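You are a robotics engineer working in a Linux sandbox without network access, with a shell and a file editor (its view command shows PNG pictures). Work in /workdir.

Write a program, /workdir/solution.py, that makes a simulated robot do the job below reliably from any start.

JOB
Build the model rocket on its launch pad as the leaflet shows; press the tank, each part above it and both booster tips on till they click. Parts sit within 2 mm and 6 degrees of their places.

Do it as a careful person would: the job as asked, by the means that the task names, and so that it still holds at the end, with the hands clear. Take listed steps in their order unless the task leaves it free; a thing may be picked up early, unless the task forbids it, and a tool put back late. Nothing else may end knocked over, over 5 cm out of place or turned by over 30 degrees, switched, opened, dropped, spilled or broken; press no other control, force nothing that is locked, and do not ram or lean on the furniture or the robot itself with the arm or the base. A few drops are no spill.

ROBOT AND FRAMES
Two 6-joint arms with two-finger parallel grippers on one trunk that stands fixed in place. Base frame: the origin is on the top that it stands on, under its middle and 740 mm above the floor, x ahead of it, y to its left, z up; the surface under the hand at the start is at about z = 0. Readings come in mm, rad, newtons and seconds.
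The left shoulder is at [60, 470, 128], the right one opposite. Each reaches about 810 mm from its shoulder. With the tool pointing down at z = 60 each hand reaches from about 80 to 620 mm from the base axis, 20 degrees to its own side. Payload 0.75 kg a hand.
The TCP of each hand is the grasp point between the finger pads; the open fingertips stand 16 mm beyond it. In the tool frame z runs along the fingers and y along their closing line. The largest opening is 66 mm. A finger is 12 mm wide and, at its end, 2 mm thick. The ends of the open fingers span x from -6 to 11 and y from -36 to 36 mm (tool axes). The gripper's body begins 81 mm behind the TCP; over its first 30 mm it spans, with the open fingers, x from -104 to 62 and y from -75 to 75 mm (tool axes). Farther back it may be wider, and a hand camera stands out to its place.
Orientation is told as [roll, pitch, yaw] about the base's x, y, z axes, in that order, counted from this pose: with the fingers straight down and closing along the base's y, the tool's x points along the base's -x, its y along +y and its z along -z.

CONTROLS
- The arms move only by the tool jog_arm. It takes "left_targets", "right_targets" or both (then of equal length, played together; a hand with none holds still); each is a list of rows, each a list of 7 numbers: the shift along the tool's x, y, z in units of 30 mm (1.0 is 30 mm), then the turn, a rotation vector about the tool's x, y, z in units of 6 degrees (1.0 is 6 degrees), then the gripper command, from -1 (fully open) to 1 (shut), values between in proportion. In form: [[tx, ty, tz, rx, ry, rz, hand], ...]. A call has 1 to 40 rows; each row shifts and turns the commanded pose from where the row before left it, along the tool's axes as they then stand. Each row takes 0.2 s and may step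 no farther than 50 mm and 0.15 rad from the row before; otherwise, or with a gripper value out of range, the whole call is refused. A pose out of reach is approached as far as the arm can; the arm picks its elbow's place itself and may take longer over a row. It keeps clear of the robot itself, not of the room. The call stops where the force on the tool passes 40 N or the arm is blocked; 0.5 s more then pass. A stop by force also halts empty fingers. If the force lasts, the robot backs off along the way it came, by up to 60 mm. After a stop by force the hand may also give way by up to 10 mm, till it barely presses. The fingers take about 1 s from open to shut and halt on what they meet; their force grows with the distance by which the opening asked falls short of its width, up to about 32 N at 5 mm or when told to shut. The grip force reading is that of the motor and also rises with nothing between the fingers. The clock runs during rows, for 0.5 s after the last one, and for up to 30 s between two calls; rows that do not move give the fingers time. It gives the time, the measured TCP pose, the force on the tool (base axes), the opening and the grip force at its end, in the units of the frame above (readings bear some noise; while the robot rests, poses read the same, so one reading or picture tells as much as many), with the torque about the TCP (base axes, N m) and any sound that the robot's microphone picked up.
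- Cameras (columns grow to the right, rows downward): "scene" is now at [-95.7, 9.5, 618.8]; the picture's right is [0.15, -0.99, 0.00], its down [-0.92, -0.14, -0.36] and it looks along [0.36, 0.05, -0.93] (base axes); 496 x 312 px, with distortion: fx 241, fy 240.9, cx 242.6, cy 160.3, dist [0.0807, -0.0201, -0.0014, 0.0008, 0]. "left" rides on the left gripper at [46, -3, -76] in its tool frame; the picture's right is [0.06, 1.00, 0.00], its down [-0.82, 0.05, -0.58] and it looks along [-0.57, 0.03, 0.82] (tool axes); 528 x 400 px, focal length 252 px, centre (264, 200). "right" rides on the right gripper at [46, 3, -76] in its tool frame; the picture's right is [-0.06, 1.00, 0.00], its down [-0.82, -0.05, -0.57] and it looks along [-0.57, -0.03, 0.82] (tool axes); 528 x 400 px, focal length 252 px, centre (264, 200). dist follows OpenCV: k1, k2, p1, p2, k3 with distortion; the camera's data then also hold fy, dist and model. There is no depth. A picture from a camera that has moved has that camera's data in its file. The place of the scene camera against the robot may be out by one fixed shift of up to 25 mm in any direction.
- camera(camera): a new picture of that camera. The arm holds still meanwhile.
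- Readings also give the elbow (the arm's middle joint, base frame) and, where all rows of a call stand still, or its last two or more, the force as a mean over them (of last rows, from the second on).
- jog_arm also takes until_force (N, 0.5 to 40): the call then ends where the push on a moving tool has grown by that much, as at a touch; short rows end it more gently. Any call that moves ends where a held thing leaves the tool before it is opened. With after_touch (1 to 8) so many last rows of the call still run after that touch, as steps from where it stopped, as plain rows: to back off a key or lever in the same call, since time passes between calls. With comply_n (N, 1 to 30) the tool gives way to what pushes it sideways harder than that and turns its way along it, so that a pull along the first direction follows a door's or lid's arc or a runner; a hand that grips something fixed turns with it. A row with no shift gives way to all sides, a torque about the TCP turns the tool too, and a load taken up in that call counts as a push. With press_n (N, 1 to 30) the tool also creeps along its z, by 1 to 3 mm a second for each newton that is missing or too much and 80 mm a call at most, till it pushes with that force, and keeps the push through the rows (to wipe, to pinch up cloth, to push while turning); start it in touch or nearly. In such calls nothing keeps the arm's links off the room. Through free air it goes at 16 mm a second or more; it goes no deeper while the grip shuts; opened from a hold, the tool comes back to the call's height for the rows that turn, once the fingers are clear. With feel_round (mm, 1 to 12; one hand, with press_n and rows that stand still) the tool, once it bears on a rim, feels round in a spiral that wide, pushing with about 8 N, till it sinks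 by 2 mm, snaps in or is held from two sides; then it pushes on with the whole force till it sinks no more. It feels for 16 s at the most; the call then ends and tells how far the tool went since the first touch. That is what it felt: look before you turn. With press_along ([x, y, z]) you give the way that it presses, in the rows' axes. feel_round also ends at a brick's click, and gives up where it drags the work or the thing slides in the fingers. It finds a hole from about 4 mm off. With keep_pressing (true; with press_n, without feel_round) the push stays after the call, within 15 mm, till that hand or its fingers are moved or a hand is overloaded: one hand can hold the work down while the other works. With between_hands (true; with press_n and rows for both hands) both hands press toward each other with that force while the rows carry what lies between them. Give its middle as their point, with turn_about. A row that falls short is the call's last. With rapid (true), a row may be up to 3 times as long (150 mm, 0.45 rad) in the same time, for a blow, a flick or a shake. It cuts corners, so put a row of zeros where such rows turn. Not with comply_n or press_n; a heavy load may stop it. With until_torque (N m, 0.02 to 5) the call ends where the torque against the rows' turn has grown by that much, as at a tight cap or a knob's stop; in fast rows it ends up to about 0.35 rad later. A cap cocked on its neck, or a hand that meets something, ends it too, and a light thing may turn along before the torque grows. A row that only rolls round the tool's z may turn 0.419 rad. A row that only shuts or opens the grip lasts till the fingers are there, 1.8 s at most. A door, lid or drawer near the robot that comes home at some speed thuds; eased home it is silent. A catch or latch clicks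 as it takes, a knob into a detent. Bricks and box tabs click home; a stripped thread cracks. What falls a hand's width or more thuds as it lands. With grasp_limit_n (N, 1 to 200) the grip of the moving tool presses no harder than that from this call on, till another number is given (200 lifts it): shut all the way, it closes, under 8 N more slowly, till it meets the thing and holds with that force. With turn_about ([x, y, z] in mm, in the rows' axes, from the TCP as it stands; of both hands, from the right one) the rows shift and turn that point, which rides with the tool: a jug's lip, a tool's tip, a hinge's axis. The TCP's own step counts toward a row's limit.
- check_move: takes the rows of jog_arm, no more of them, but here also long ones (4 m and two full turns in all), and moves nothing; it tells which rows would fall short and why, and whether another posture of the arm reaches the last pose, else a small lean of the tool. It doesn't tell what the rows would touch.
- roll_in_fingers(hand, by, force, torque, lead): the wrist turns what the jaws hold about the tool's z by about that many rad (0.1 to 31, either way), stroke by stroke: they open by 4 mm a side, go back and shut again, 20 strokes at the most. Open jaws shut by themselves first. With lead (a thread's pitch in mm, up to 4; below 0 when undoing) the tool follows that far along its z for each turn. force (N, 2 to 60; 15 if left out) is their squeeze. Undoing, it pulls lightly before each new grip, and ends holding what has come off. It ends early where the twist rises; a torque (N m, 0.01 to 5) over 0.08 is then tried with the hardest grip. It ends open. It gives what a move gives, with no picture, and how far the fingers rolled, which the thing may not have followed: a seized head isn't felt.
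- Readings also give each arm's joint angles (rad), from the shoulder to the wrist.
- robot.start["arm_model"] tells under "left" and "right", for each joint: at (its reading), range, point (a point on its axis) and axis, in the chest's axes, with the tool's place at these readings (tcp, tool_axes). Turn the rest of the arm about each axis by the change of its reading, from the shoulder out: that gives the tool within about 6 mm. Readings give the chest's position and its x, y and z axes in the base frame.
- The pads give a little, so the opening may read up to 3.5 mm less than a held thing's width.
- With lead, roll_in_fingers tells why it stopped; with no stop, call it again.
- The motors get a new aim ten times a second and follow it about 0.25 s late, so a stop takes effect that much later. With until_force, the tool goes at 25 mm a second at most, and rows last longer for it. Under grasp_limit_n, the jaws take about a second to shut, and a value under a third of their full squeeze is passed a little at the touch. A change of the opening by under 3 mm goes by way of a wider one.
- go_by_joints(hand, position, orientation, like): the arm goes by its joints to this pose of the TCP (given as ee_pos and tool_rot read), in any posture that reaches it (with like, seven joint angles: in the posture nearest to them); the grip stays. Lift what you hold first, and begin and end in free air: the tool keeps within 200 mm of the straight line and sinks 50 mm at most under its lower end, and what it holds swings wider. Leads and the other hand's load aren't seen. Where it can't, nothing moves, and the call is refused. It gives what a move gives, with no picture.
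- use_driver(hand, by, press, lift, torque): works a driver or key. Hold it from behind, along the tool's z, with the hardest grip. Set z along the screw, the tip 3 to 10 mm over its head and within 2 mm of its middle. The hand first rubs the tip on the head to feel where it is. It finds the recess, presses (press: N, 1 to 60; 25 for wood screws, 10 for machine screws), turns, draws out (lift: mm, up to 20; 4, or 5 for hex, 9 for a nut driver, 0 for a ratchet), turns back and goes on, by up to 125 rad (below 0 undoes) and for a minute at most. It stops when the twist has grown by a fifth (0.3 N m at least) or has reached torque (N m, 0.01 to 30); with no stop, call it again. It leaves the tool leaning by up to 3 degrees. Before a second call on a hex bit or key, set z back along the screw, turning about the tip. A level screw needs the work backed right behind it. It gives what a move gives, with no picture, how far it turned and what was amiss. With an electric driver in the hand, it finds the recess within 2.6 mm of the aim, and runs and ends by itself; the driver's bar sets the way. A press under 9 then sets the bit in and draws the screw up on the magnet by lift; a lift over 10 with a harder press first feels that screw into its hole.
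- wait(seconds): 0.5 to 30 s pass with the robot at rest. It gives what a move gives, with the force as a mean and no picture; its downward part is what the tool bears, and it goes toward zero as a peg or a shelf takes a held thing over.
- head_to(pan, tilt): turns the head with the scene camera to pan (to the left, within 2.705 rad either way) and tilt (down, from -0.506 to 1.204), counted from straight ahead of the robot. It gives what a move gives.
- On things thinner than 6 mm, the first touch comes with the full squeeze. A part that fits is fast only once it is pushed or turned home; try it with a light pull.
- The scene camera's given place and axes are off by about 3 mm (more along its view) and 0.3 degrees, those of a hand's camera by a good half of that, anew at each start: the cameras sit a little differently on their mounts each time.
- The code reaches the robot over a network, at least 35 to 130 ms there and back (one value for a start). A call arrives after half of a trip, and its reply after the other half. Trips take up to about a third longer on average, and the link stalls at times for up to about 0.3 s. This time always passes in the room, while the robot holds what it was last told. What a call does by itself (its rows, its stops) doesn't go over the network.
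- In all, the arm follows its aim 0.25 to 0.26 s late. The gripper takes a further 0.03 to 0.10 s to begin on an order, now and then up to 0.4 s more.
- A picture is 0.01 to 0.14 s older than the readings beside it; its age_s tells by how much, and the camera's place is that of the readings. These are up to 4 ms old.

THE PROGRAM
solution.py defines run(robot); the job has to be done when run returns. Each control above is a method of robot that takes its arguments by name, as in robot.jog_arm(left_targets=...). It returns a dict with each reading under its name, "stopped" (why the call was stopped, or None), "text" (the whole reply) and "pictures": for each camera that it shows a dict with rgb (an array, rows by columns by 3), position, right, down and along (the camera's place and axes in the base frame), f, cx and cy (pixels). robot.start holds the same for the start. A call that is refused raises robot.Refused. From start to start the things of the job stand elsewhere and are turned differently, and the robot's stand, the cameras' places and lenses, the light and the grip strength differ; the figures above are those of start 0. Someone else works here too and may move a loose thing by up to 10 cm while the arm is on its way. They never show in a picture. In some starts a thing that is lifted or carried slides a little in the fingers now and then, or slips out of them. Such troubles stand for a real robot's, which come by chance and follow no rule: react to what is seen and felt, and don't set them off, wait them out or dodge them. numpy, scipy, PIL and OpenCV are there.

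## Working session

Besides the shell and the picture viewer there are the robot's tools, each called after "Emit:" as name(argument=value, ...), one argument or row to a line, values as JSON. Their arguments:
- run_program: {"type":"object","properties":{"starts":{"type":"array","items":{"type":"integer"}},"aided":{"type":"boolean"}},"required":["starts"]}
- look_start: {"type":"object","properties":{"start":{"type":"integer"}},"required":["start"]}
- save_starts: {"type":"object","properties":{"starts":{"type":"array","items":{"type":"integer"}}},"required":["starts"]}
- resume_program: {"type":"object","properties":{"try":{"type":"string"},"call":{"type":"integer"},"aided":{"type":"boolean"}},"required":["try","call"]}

Start 0 reads:
time: 0.0
left_ee_pos: [304.7, 287.6, 322.8]
left_tool_rot: [0.01, 0.016, -0.004]
left_wrist_force: [0.5, -0.6, 0.4]
left_ft_torque: [-0.04, 0.01, -0.03]
left_grip_width: 66.0
left_gripper_force: 0.1
left_joint angles: [0.641, -0.122, 0.0, 1.389, 0.0, 1.894, 0.637]
left_elbow: [78.9, 455.3, 432.9]
right_ee_pos: [348.9, -42.0, 209.7]
right_tool_rot: [-0.019, 0.014, 0.009]
right_wrist_force: [-0.9, -0.5, -0.9]
right_ft_torque: [0.0, -0.01, -0.01]
right_grip_width: 66.0
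right_gripper_force: 0.0
right_joint angles: [0.977, 0.67, 0.0, 0.62, 0.002, 1.876, 0.969]
right_elbow: [189.3, -279.5, 327.1]
chest position: [-0.1, 0.0, 127.9]
chest axes: [[1.0, -0.0002, 0.0], [0.0002, 1.0, 0.0], [0.0, 0.0, 1.0]]
head pan, tilt: [0.147, 1.201]
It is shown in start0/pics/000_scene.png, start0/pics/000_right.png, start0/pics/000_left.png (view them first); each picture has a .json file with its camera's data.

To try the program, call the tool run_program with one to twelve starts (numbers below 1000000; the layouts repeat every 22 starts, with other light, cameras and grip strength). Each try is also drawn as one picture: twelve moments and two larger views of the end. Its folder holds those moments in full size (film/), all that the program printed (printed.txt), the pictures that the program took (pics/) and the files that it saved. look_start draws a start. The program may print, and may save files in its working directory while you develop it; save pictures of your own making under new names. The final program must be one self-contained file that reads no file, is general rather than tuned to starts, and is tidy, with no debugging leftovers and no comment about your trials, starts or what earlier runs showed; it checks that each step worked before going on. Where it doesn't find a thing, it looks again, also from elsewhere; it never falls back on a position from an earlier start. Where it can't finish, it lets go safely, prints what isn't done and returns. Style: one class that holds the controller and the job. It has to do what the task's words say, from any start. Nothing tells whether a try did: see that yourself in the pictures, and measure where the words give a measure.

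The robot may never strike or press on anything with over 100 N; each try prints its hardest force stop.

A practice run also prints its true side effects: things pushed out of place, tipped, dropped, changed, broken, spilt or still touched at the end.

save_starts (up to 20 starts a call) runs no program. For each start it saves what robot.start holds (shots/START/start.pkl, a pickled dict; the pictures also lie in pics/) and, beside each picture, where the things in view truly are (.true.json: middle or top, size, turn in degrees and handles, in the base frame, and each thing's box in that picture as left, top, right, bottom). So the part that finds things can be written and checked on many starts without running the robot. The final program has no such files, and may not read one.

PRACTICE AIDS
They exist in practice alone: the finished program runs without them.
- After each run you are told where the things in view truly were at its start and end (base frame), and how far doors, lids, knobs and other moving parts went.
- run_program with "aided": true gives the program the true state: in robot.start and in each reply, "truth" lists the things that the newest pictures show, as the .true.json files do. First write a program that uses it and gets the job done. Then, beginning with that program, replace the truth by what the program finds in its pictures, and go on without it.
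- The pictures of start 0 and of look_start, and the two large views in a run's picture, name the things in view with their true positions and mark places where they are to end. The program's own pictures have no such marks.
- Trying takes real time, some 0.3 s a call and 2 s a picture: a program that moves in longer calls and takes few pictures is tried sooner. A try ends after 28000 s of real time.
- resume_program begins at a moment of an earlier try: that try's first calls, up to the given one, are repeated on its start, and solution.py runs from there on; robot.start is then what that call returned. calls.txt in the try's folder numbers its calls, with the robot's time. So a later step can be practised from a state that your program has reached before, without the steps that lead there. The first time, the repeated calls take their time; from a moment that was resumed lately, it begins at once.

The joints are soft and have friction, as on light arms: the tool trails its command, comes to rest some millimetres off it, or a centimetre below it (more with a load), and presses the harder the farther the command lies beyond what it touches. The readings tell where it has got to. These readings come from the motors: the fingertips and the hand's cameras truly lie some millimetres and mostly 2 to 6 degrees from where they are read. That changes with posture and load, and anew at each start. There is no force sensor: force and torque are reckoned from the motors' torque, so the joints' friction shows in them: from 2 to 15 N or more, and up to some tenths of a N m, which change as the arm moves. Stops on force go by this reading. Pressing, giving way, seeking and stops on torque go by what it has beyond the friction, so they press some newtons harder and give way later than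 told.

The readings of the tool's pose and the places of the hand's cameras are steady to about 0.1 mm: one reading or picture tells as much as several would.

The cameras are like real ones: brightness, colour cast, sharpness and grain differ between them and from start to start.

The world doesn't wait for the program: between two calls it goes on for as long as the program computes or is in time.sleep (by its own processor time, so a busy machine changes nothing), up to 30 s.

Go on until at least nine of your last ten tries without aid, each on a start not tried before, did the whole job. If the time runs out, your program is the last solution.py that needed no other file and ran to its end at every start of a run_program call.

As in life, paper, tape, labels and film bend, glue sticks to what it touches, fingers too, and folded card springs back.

```bash
cd /workdir; ls -laR . | head -50; cat start0/pics/*.json; nproc; free -g; python3 -V
```

```text
.:
total 16
drwxr-xr-x  4 agent agent 4096 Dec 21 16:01 .
drwxr-xr-x 22 root  root  4096 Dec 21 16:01 ..
drwxr-xr-x  2 agent agent 4096 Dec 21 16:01 pics
drwxr-xr-x  3 agent agent 4096 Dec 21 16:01 start0

./pics:
total 8
drwxr-xr-x 2 agent agent 4096 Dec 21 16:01 .
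drwxr-xr-x 4 agent agent 4096 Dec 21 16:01 ..

./start0:
total 12
drwxr-xr-x 3 agent agent 4096 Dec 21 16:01 .
drwxr-xr-x 4 agent agent 4096 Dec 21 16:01 ..
drwxr-xr-x 2 agent agent 4096 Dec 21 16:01 pics

./start0/pics:
total 732
drwxr-xr-x 2 agent agent   4096 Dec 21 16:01 .
drwxr-xr-x 3 agent agent   4096 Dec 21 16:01 ..
-rw-r--r-- 1 agent agent    195 Jan  1  1970 000_left.json
-rw-r--r-- 1 agent agent 253482 Jan  1  1970 000_left.png
-rw-r--r-- 1 agent agent    195 Jan  1  1970 000_right.json
-rw-r--r-- 1 agent agent 255785 Jan  1  1970 000_right.png
-rw-r--r-- 1 agent agent    270 Jan  1  1970 000_scene.json
-rw-r--r-- 1 agent agent 214578 Jan  1  1970 000_scene.png
{"position": [259.8, 284.2, 399.7], "right": [-0.0575, 0.9982, 0.0123], "down": [0.8257, 0.0407, 0.5626], "along": [0.5611, 0.0424, -0.8266], "f": 252.5, "cx": 264.0, "cy": 200.0, "age_s": 0.067}{"position": [303.4, -37.1, 286.0], "right": [0.0508, 0.9985, -0.0193], "down": [0.8256, -0.0311, 0.5635], "along": [0.562, -0.0446, -0.826], "f": 252.5, "cx": 264.0, "cy": 200.0, "age_s": 0.061}{"position": [-95.7, 9.5, 618.8], "right": [0.1461, -0.9893, 0.0], "down": [-0.922, -0.1362, -0.3624], "along": [0.3585, 0.0529, -0.932], "f": 241.0, "cx": 242.6, "cy": 160.3, "fy": 240.9, "dist": [0.0807, -0.0201, -0.0014, 0.0008, 0], "model": "radial", "age_s": 0.091}2
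               total        used        free      shared  buff/cache   available
Mem:               3           0           3           0           0           3
Swap:              0           0           0
Python 3.13.15
```

View /workdir/start0/pics/000_scene.png

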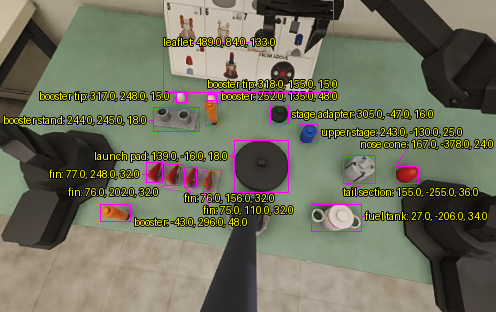

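View /workdir/start0/pics/000_right.png

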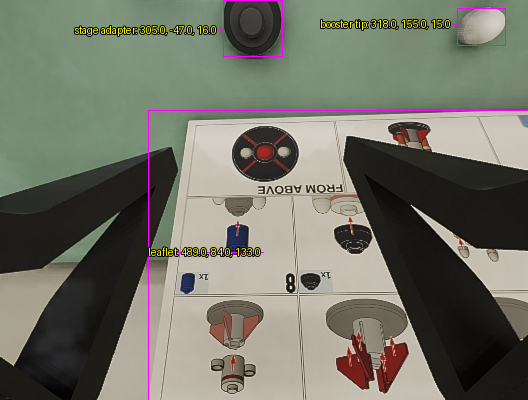

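View /workdir/start0/pics/000_left.png

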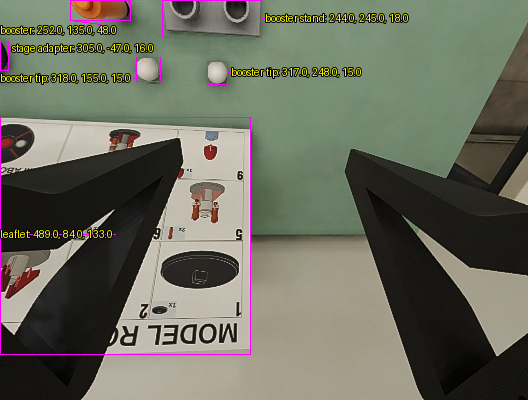

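Emit:
save_starts(
  starts=[0,1,2,3,4,5,6,7,8,9,10,11,12,13,14,15,16,17,18,19],
)

```text
shots/0: start.pkl, pics/000_scene.true.json, pics/000_right.true.json, pics/000_left.true.json
shots/1: start.pkl, pics/000_scene.true.json, pics/000_right.true.json, pics/000_left.true.json
shots/2: start.pkl, pics/000_scene.true.json, pics/000_right.true.json, pics/000_left.true.json
shots/3: start.pkl, pics/000_scene.true.json, pics/000_right.true.json, pics/000_left.true.json
shots/4: start.pkl, pics/000_scene.true.json, pics/000_right.true.json, pics/000_left.true.json
shots/5: start.pkl, pics/000_scene.true.json, pics/000_right.true.json, pics/000_left.true.json
shots/6: start.pkl, pics/000_scene.true.json, pics/000_right.true.json, pics/000_left.true.json
shots/7: start.pkl, pics/000_scene.true.json, pics/000_right.true.json, pics/000_left.true.json
shots/8: start.pkl, pics/000_scene.true.json, pics/000_right.true.json, pics/000_left.true.json
shots/9: start.pkl, pics/000_scene.true.json, pics/000_right.true.json, pics/000_left.true.json
shots/10: start.pkl, pics/000_scene.true.json, pics/000_right.true.json, pics/000_left.true.json
shots/11: start.pkl, pics/000_scene.true.json, pics/000_right.true.json, pics/000_left.true.json
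shots/12: start.pkl, pics/000_scene.true.json, pics/000_right.true.json, pics/000_left.true.json
shots/13: start.pkl, pics/000_scene.true.json, pics/000_right.true.json, pics/000_left.true.json
shots/14: start.pkl, pics/000_scene.true.json, pics/000_right.true.json, pics/000_left.true.json
shots/15: start.pkl, pics/000_scene.true.json, pics/000_right.true.json, pics/000_left.true.json
shots/16: start.pkl, pics/000_scene.true.json, pics/000_right.true.json, pics/000_left.true.json
shots/17: start.pkl, pics/000_scene.true.json, pics/000_right.true.json, pics/000_left.true.json
shots/18: start.pkl, pics/000_scene.true.json, pics/000_right.true.json, pics/000_left.true.json
shots/19: start.pkl, pics/000_scene.true.json, pics/000_right.true.json, pics/000_left.true.json
```

```bash
cd /workdir; ls shots/0 shots/0/pics; cat shots/0/pics/000_scene.true.json; echo; python3 -c "
import pickle, numpy as np
d=pickle.load(open('shots/0/start.pkl','rb'))
for k,v in d.items():
    if k=='pictures':
        for c,p in v.items(): print(c,{a:(b if a!='rgb' else b.shape) for a,b in p.items()})
    else: print(k,':',v)
"; python3 -c "import cv2, scipy; print(cv2.__version__, scipy.__version__)"; pip list 2>/dev/null
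```

```text
shots/0:
pics
start.pkl

shots/0/pics:
000_left.json
000_left.png
000_left.true.json
000_right.json
000_right.png
000_right.true.json
000_scene.json
000_scene.png
000_scene.true.json
{"time_s": 0.0, "things": [{"name": "launch pad", "centre": [139.0, -16.0, 18.0], "size": [144.0, 144.0, 35.0], "yaw": -91.0, "tilt": 0, "foot_top_z": [0.0, 35.0], "box": [234, 140, 288, 192]}, {"name": "tail section", "centre": [155.0, -255.0, 36.0], "size": [52.0, 52.0, 72.0], "yaw": -50.0, "tilt": 0, "foot_top_z": [0.0, 72.0], "box": [343, 155, 375, 183]}, {"name": "fin", "centre": [77.0, 248.0, 32.0], "size": [50.0, 10.0, 54.0], "yaw": -1.0, "tilt": 0, "foot_top_z": [5.0, 59.0], "box": [146, 162, 162, 182]}, {"name": "fin", "centre": [76.0, 202.0, 32.0], "size": [50.0, 10.0, 54.0], "yaw": -1.0, "tilt": 0, "foot_top_z": [5.0, 59.0], "box": [165, 164, 179, 185]}, {"name": "fin", "centre": [76.0, 156.0, 32.0], "size": [50.0, 10.0, 54.0], "yaw": -1.0, "tilt": 0, "foot_top_z": [5.0, 59.0], "box": [184, 167, 196, 187]}, {"name": "fin", "centre": [75.0, 110.0, 32.0], "size": [50.0, 10.0, 54.0], "yaw": -1.0, "tilt": 0, "foot_top_z": [5.0, 59.0], "box": [203, 171, 213, 191]}, {"name": "booster", "centre": [252.0, 135.0, 48.0], "size": [27.0, 27.0, 96.0], "yaw": 26.0, "tilt": 0, "foot_top_z": [0.0, 96.0], "box": [205, 100, 217, 125]}, {"name": "booster", "centre": [-43.0, 296.0, 48.0], "size": [27.0, 27.0, 96.0], "yaw": -6.0, "tilt": 0, "foot_top_z": [0.0, 96.0], "box": [100, 204, 130, 221]}, {"name": "fuel tank", "centre": [27.0, -206.0, 34.0], "size": [110.0, 52.0, 67.0], "yaw": -91.0, "tilt": 0, "foot_top_z": [0.0, 67.0], "box": [311, 204, 361, 231]}, {"name": "booster tip", "centre": [317.0, 248.0, 15.0], "size": [27.0, 27.0, 30.0], "yaw": -132.0, "tilt": 0, "foot_top_z": [0.0, 30.0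], "box": [176, 91, 186, 102]}, {"name": "booster tip", "centre": [318.0, 155.0, 15.0], "size": [27.0, 27.0, 30.0], "yaw": -142.0, "tilt": 0, "foot_top_z": [0.0, 30.0], "box": [207, 94, 216, 103]}, {"name": "stage adapter", "centre": [305.0, -47.0, 16.0], "size": [52.0, 52.0, 31.0], "yaw": -56.0, "tilt": 0, "foot_top_z": [0.0, 31.0], "box": [270, 105, 288, 123]}, {"name": "upper stage", "centre": [243.0, -130.0, 25.0], "size": [38.0, 38.0, 49.0], "yaw": 90.0, "tilt": 0, "foot_top_z": [0.0, 49.0], "box": [299, 124, 317, 143]}, {"name": "nose cone", "centre": [167.0, -378.0, 24.0], "size": [38.0, 38.0, 48.0], "yaw": 14.0, "tilt": 0, "foot_top_z": [0.0, 48.0], "box": [395, 166, 418, 183]}, {"name": "leaflet", "centre": [489.0, 84.0, 133.0], "size": [420.0, 193.0, 265.0], "yaw": -91.0, "tilt": 0, "foot_top_z": [0.0, 265.0], "box": [163, -2, 333, 92]}, {"name": "booster stand", "centre": [244.0, 245.0, 18.0], "size": [120.0, 56.0, 35.0], "yaw": -90.0, "tilt": 0, "foot_top_z": [0.0, 35.0], "box": [153, 107, 199, 131]}]}
stopped : None
text : time: 0.0
left_ee_pos: [304.7, 287.6, 322.8]
left_tool_rot: [0.01, 0.016, -0.004]
left_wrist_force: [0.5, -0.6, 0.4]
left_ft_torque: [-0.04, 0.01, -0.03]
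left_grip_width: 66.0
left_gripper_force: 0.1
left_joint angles: [0.641, -0.122, 0.0, 1.389, 0.0, 1.894, 0.637]
left_elbow: [78.9, 455.3, 432.9]
right_ee_pos: [348.9, -42.0, 209.7]
right_tool_rot: [-0.019, 0.014, 0.009]
right_wrist_force: [-0.9, -0.5, -0.9]
right_ft_torque: [0.0, -0.01, -0.01]
right_grip_width: 66.0
right_gripper_force: 0.0
right_joint angles: [0.977, 0.67, 0.0, 0.62, 0.002, 1.876, 0.969]
right_elbow: [189.3, -279.5, 327.1]
chest position: [-0.1, 0.0, 127.9]
chest axes: [[1.0, -0.0002, 0.0], [0.0002, 1.0, 0.0], [0.0, 0.0, 1.0]]
head pan, tilt: [0.147, 1.201]
time : 0.0
left_ee_pos : [304.7, 287.6, 322.8]
left_tool_rot : [0.01, 0.016, -0.004]
left_wrist_force : [0.5, -0.6, 0.4]
left_ft_torque : [-0.04, 0.01, -0.03]
left_grip_width : 66.0
left_gripper_force : 0.1
left_joint angles : [0.641, -0.122, 0.0, 1.389, 0.0, 1.894, 0.637]
left_elbow : [78.9, 455.3, 432.9]
right_ee_pos : [348.9, -42.0, 209.7]
right_tool_rot : [-0.019, 0.014, 0.009]
right_wrist_force : [-0.9, -0.5, -0.9]
right_ft_torque : [0.0, -0.01, -0.01]
right_grip_width : 66.0
right_gripper_force : 0.0
right_joint angles : [0.977, 0.67, 0.0, 0.62, 0.002, 1.876, 0.969]
right_elbow : [189.3, -279.5, 327.1]
chest position : [-0.1, 0.0, 127.9]
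chest axes : [[1.0, -0.0002, 0.0], [0.0002, 1.0, 0.0], [0.0, 0.0, 1.0]]
head pan, tilt : [0.147, 1.201]
scene {'position': array([-95.7,   9.5, 618.8]), 'right': array([ 0.1461, -0.9893,  0.    ]), 'down': array([-0.922 , -0.1362, -0.3624]), 'along': array([ 0.3585,  0.0529, -0.932 ]), 'f': 241.0, 'cx': 242.6, 'cy': 160.3, 'fy': 240.9, 'dist': array([ 0.0807, -0.0201, -0.0014,  0.0008,  0.    ]), 'model': 'radial', 'age_s': 0.091, 'rgb': (312, 496, 3)}
right {'position': array([303.4, -37.1, 286. ]), 'right': array([ 0.0508,  0.9985, -0.0193]), 'down': array([ 0.8256, -0.0311,  0.5635]), 'along': array([ 0.562 , -0.0446, -0.826 ]), 'f': 252.5, 'cx': 264.0, 'cy': 200.0, 'age_s': 0.061, 'rgb': (400, 528, 3)}
left {'position': array([259.8, 284.2, 399.7]), 'right': array([-0.0575,  0.9982,  0.0123]), 'down': array([0.8257, 0.0407, 0.5626]), 'along': array([ 0.5611,  0.0424, -0.8266]), 'f': 252.5, 'cx': 264.0, 'cy': 200.0, 'age_s': 0.067, 'rgb': (400, 528, 3)}
arm_model : {'left': {'at': [0.64054, -0.12165, 0.0, 1.38946, 0.0007, 1.89298, 0.63705], 'range': [[-3.05433, 3.05433], [-1.81514, 1.22173], [0.0, 0.0], [0.03491, 3.10669], [-3.05433, 3.05433], [-1.8326, 2.19911], [-3.05433, 3.05433]], 'point': [[60.0, 470.0, -48.0], [60.0, 470.0, 0.0], [60.0, 470.0, 0.0], [78.2, 456.4, 305.0], [231.3, 342.3, 364.7], [307.8, 285.3, 394.5], [306.1, 286.4, 289.8]], 'axis': [[0.0, 0.0, -1.0], [0.5977, 0.8017, 0.0], [0.0, 0.0, 0.0], [0.5977, 0.8017, 0.0], [-0.7652, 0.5705, -0.2983], [0.5978, 0.8016, -0.0007], [0.0158, -0.0109, 0.9998]], 'slides': [False, False, False, False, False, False, False], 'tcp': [304.7, 287.5, 194.8], 'tool_axes': [[-0.9999, 0.0029, 0.0151], [0.0031, 0.9999, 0.0109], [-0.015, 0.0109, -0.9998]]}, 'right': {'at': [0.97669, 0.67003, 0.0, 0.61977, 0.00175, 1.87571, 0.96796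], 'range': [[-3.05433, 3.05433], [-1.81514, 1.22173], [0.0, 0.0], [0.03491, 3.10669], [-3.05433, 3.05433], [-1.8326, 2.19911], [-3.05433, 3.05433]], 'point': [[60.0, -470.0, -48.0], [60.0, -470.0, 0.0], [60.0, -470.0, 0.0], [190.4, -277.0, 198.2], [298.0, -117.7, 253.7], [351.8, -38.1, 281.4], [350.3, -40.1, 176.7]], 'axis': [[0.0, 0.0, 1.0], [-0.8286, 0.5598, 0.0], [0.0, 0.0, 0.0], [-0.8286, 0.5598, 0.0], [0.5379, 0.7961, 0.2773], [-0.8289, 0.5594, 0.0016], [-0.0147, -0.0189, -0.9997]], 'slides': [False, False, False, False, False, False, False], 'tcp': [348.9, -41.9, 81.7], 'tool_axes': [[-0.9999, -0.0082, 0.0141], [-0.0085, 0.9998, -0.0188], [-0.0139, -0.0189, -0.9997]]}}
4.12.0 1.16.1
```

```bash
cd /workdir; python3 -c "
import cv2, numpy as np
ims=[cv2.imread(f'shots/{i}/pics/000_scene.png') for i in range(20)]
print([i.shape for i in ims])
for k in range(0,20,6):
    s=ims[k:k+6]
    while len(s)<6: s.append(np.zeros_like(ims[0]))
    s=[cv2.resize(i,None,fx=1.8,fy=1.8,interpolation=cv2.INTER_CUBIC) for i in s]
    m=np.vstack([np.hstack(s[j:j+2]) for j in range(0,6,2)])
    cv2.imwrite(f'/tmp/m{k//6}.png',m)
"
python3 -c "
import json
for i in range(20):
    d=json.load(open(f'/workdir/shots/{i}/pics/000_scene.true.json'))
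    print(i,'; '.join(f\"{t['name'][:9]} {int(t['centre'][0])},{int(t['centre'][1])},{int(t['centre'][2])} y{int(t['yaw'])}\" for t in d['things']))
"
```

```text
[(312, 496, 3), (312, 496, 3), (312, 496, 3), (312, 496, 3), (312, 496, 3), (312, 496, 3), (312, 496, 3), (312, 496, 3), (312, 496, 3), (312, 496, 3), (312, 496, 3), (312, 496, 3), (312, 496, 3), (312, 496, 3), (312, 496, 3), (312, 496, 3), (312, 496, 3), (312, 496, 3), (312, 496, 3), (312, 496, 3)]
0 launch pa 139,-16,18 y-91; tail sect 155,-255,36 y-50; fin 77,248,32 y-1; fin 76,202,32 y-1; fin 76,156,32 y-1; fin 75,110,32 y-1; booster 252,135,48 y26; booster -43,296,48 y-6; fuel tank 27,-206,34 y-91; booster t 317,248,15 y-132; booster t 318,155,15 y-142; stage ada 305,-47,16 y-56; upper sta 243,-130,25 y90; nose cone 167,-378,24 y14; leaflet 489,84,133 y-91; booster s 244,245,18 y-90
1 launch pa 156,17,18 y-93; tail sect 15,-143,36 y9; fin 140,329,32 y2; fin 141,283,32 y2; fin 143,237,32 y2; fin 144,191,32 y2; booster 306,-47,48 y129; booster 319,42,48 y-60; fuel tank 155,-143,34 y51; booster t 248,129,15 y-23; booster t 8,199,15 y144; stage ada 22,-290,16 y90; upper sta 270,-221,25 y9; nose cone 144,-311,24 y-69; leaflet 487,3,133 y-84; booster s 244,295,18 y-90
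2 launch pa 174,-51,18 y-96; tail sect 313,-161,36 y-151; fin 103,220,32 y1; fin 104,174,32 y1; fin 105,128,32 y1; fin 106,82,32 y1; booster 3,189,48 y84; booster 288,99,48 y73; fuel tank 161,-220,34 y-65; booster t 176,199,15 y76; booster t 158,362,15 y-159; stage ada 307,-244,16 y-173; upper sta 313,-57,25 y0; nose cone 271,-381,24 y174; leaflet 469,26,133 y-92; booster s 244,245,18 y-90
3 launch pa 136,3,18 y-90; tail sect 31,-194,36 y-108; fin 161,312,32 y-2; fin 159,266,32 y-2; fin 158,220,32 y-2; fin 156,174,32 y-2; booster 59,159,48 y90; booster 255,-21,48 y-71; fuel tank 197,-342,34 y118; booster t 315,211,15 y104; booster t 316,44,15 y-7; stage ada 244,-189,16 y143; upper sta 297,-337,25 y-32; nose cone 7,-264,24 y92; leaflet 506,-12,133 y-91; booster s 244,245,18 y-90
4 launch pa 149,23,18 y-94; tail sect -41,-156,36 y-94; fin 41,311,32 y6; fin 46,265,32 y6; fin 51,220,32 y6; fin 56,174,32 y6; booster 244,161,48 y45; booster 300,17,48 y102; fuel tank -11,-332,34 y147; booster t 302,-38,15 y139; booster t 304,257,15 y-170; stage ada 141,-120,16 y-106; upper sta 392,-252,25 y-53; nose cone 106,-202,24 y-129; leaflet 447,65,133 y-91; booster s 194,295,18 y-90
5 launch pa 226,-30,18 y27; tail sect 30,-172,36 y-34; fin 138,258,32 y-6; fin 133,212,32 y-6; fin 128,166,32 y-6; fin 123,121,32 y-6; booster 316,122,48 y-123; booster 44,79,48 y114; fuel tank 183,-354,34 y81; booster t 299,346,15 y-35; booster t 160,371,15 y153; stage ada 341,-341,16 y45; upper sta 298,-205,25 y121; nose cone 51,-263,24 y176; leaflet 483,42,133 y-94; booster s 244,245,18 y-90
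6 launch pa 148,-90,18 y-98; tail sect -81,-295,36 y-87; fin 65,230,32 y-2; fin 63,184,32 y-2; fin 62,138,32 y-2; fin 60,92,32 y-2; booster 280,72,48 y-117; booster 377,188,48 y85; fuel tank -46,-162,34 y-63; booster t 299,-178,15 y164; booster t 147,64,15 y-91; stage ada 139,-241,16 y-165; upper sta 324,-423,25 y177; nose cone 245,-395,24 y-10; leaflet 439,-125,133 y-92; booster s 194,195,18 y-90
7 launch pa 149,-10,18 y-86; tail sect 23,-315,36 y-163; fin 58,284,32 y-2; fin 56,238,32 y-2; fin 55,192,32 y-2; fin 53,146,32 y-2; booster 231,341,48 y-152; booster 219,245,53 y126; fuel tank 194,-278,34 y107; booster t 67,-139,15 y-162; booster t 279,-135,15 y-100; stage ada 154,118,16 y-70; upper sta 309,25,25 y0; nose cone 262,-382,24 y46; booster s 236,242,18 y-84; fin rack 55,215,8 y-92
8 launch pa 160,-24,18 y-8; tail sect 112,-287,36 y104; fin 98,247,32 y-37; fin 70,211,32 y-37; fin 42,174,32 y-37; fin 14,137,32 y-37; booster 314,324,48 y-131; booster 288,-145,48 y-120; fuel tank 214,-262,34 y54; booster t 2,-147,15 y49; booster t 237,390,15 y-65; stage ada 303,101,16 y-176; upper sta 223,-436,25 y140; nose cone 203,-163,24 y-101; leaflet 498,-19,133 y-93; booster s 244,245,18 y-90
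9 launch pa 172,-17,18 y-92; tail sect 121,-146,36 y-137; fin 125,264,32 y0; fin 125,218,32 y0; fin 125,172,32 y0; fin 125,126,32 y0; booster 219,101,48 y126; booster 93,360,48 y122; fuel tank 64,-261,34 y32; booster t 298,-38,15 y48; booster t 42,109,15 y-128; stage ada 243,-178,16 y-16; upper sta 309,81,25 y11; nose cone 232,-390,24 y95; booster s 244,245,18 y-90; leaflet 455,62,133 y-91
10 launch pa 150,-13,18 y-86; tail sect 43,-265,36 y-85; fin 115,253,32 y-22; fin 98,210,32 y-22; fin 80,168,32 y-22; fin 63,125,32 y-22; booster 335,221,48 y-172; booster 220,134,48 y81; fuel tank 368,-415,34 y-58; booster t 268,-56,15 y-114; booster t 112,332,15 y13; stage ada 286,78,16 y-113; upper sta 80,-336,25 y171; nose cone 232,-262,24 y174; leaflet 480,67,133 y-87; booster s 244,245,18 y-90
11 launch pa 163,22,18 y-106; tail sect 308,-100,36 y86; fin 140,330,32 y5; fin 144,284,32 y5; fin 148,238,32 y5; fin 152,192,32 y5; booster 280,440,48 y-41; booster 316,351,48 y13; fuel tank 81,-136,34 y15; booster t 323,149,15 y-36; booster t 52,259,15 y-85; stage ada 313,27,16 y-123; upper sta 230,-166,25 y-65; nose cone 294,-188,24 y2; booster s 244,295,18 y-90; fin rack 145,261,8 y-85
12 launch pa 137,-2,18 y-176; tail sect 114,-226,36 y93; fin 138,264,32 y0; fin 138,218,32 y0; fin 138,172,32 y0; fin 138,126,32 y0; booster 275,108,48 y-161; booster 445,283,48 y-107; fuel tank 54,-319,34 y-175; booster t 204,341,15 y-38; booster t 2,84,15 y-136; stage ada 288,-51,16 y-130; upper sta 262,-156,25 y-28; nose cone 295,-321,24 y105; leaflet 494,8,133 y-86; fin rack 137,195,8 y-90
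13 launch pa 234,47,18 y-36; tail sect -2,-147,36 y16; fin 69,279,32 y-32; fin 45,240,32 y-32; fin 21,201,32 y-32; fin -3,162,32 y-32; booster 168,245,48 y-162; booster 264,230,48 y-149; fuel tank 178,-229,34 y125; booster t 236,-135,15 y6; booster t 315,219,15 y175; stage ada 292,-270,16 y-44; upper sta 124,-131,25 y12; nose cone 83,-206,24 y133; leaflet 485,25,133 y-90; booster s 244,345,18 y-90
14 launch pa 223,-5,18 y37; tail sect 57,-130,36 y-163; fin 114,337,32 y0; fin 114,291,32 y0; fin 114,245,32 y0; fin 115,199,32 y0; booster 372,410,48 y146; booster 300,454,48 y-74; fuel tank 168,-182,34 y-15; booster t 70,63,15 y-68; booster t -21,229,15 y17; stage ada 230,-290,16 y118; upper sta 428,-223,25 y170; nose cone 319,-247,24 y129; booster s 244,345,18 y-90; leaflet 465,132,133 y-82
15 launch pa 170,74,18 y-92; tail sect 1,-225,36 y51; fin 13,254,32 y11; fin 22,208,32 y11; fin 31,163,32 y11; fin 40,118,32 y11; booster 327,441,48 y-163; booster 230,227,48 y68; fuel tank 228,-219,34 y-110; booster t 342,-36,15 y71; booster t 334,176,15 y116; stage ada 323,67,16 y-12; upper sta 113,-155,25 y129; nose cone 88,-53,24 y47; booster s 244,345,18 y-90; leaflet 500,92,133 y-92
16 launch pa 174,-15,18 y-87; tail sect 209,-300,36 y12; fin 100,249,32 y-12; fin 90,204,32 y-12; fin 81,159,32 y-12; fin 72,114,32 y-12; booster 185,324,48 y-176; booster 114,356,48 y37; fuel tank 228,-399,34 y-14; booster t 86,-224,15 y26; booster t 404,259,15 y120; stage ada 1,-96,16 y-81; upper sta 357,-318,25 y-121; nose cone 217,-200,24 y17; leaflet 449,-17,133 y-74; booster s 244,245,18 y-90
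17 launch pa 126,-172,18 y138; tail sect 218,-321,36 y81; fin 101,123,32 y15; fin 113,78,32 y15; fin 125,34,32 y15; fin 136,-11,32 y15; booster 328,66,48 y29; booster 236,32,48 y13; fuel tank 224,-444,34 y43; booster t 297,-234,15 y19; booster t 397,159,15 y-80; stage ada 335,-369,16 y-43; upper sta 94,-338,25 y66; nose cone 331,-153,24 y90; leaflet 495,-152,133 y-87; booster s 244,145,18 y-90
18 launch pa 146,1,18 y-89; tail sect 213,-214,36 y-138; fin 85,268,32 y13; fin 95,224,32 y13; fin 106,179,32 y13; fin 116,134,32 y13; booster 317,172,48 y89; booster 185,215,48 y90; fuel tank 301,64,34 y61; booster t 293,-153,15 y-118; booster t 348,237,15 y-83; stage ada 47,-242,16 y166; upper sta 166,-352,25 y68; nose cone 302,-264,24 y-113; leaflet 500,61,133 y-90; booster s 244,245,18 y-90
19 launch pa 173,-17,18 y-81; tail sect 306,-287,36 y-164; fin 56,249,32 y-2; fin 54,203,32 y-2; fin 52,157,32 y-2; fin 50,111,32 y-2; booster 120,315,48 y115; booster 345,313,48 y-130; fuel tank 21,-298,34 y-148; booster t 212,-235,15 y143; booster t 305,132,15 y81; stage ada 314,-19,16 y56; upper sta 270,-136,25 y-91; nose cone 257,-416,24 y-134; leaflet 485,10,133 y-94; booster s 244,245,18 y-90
```

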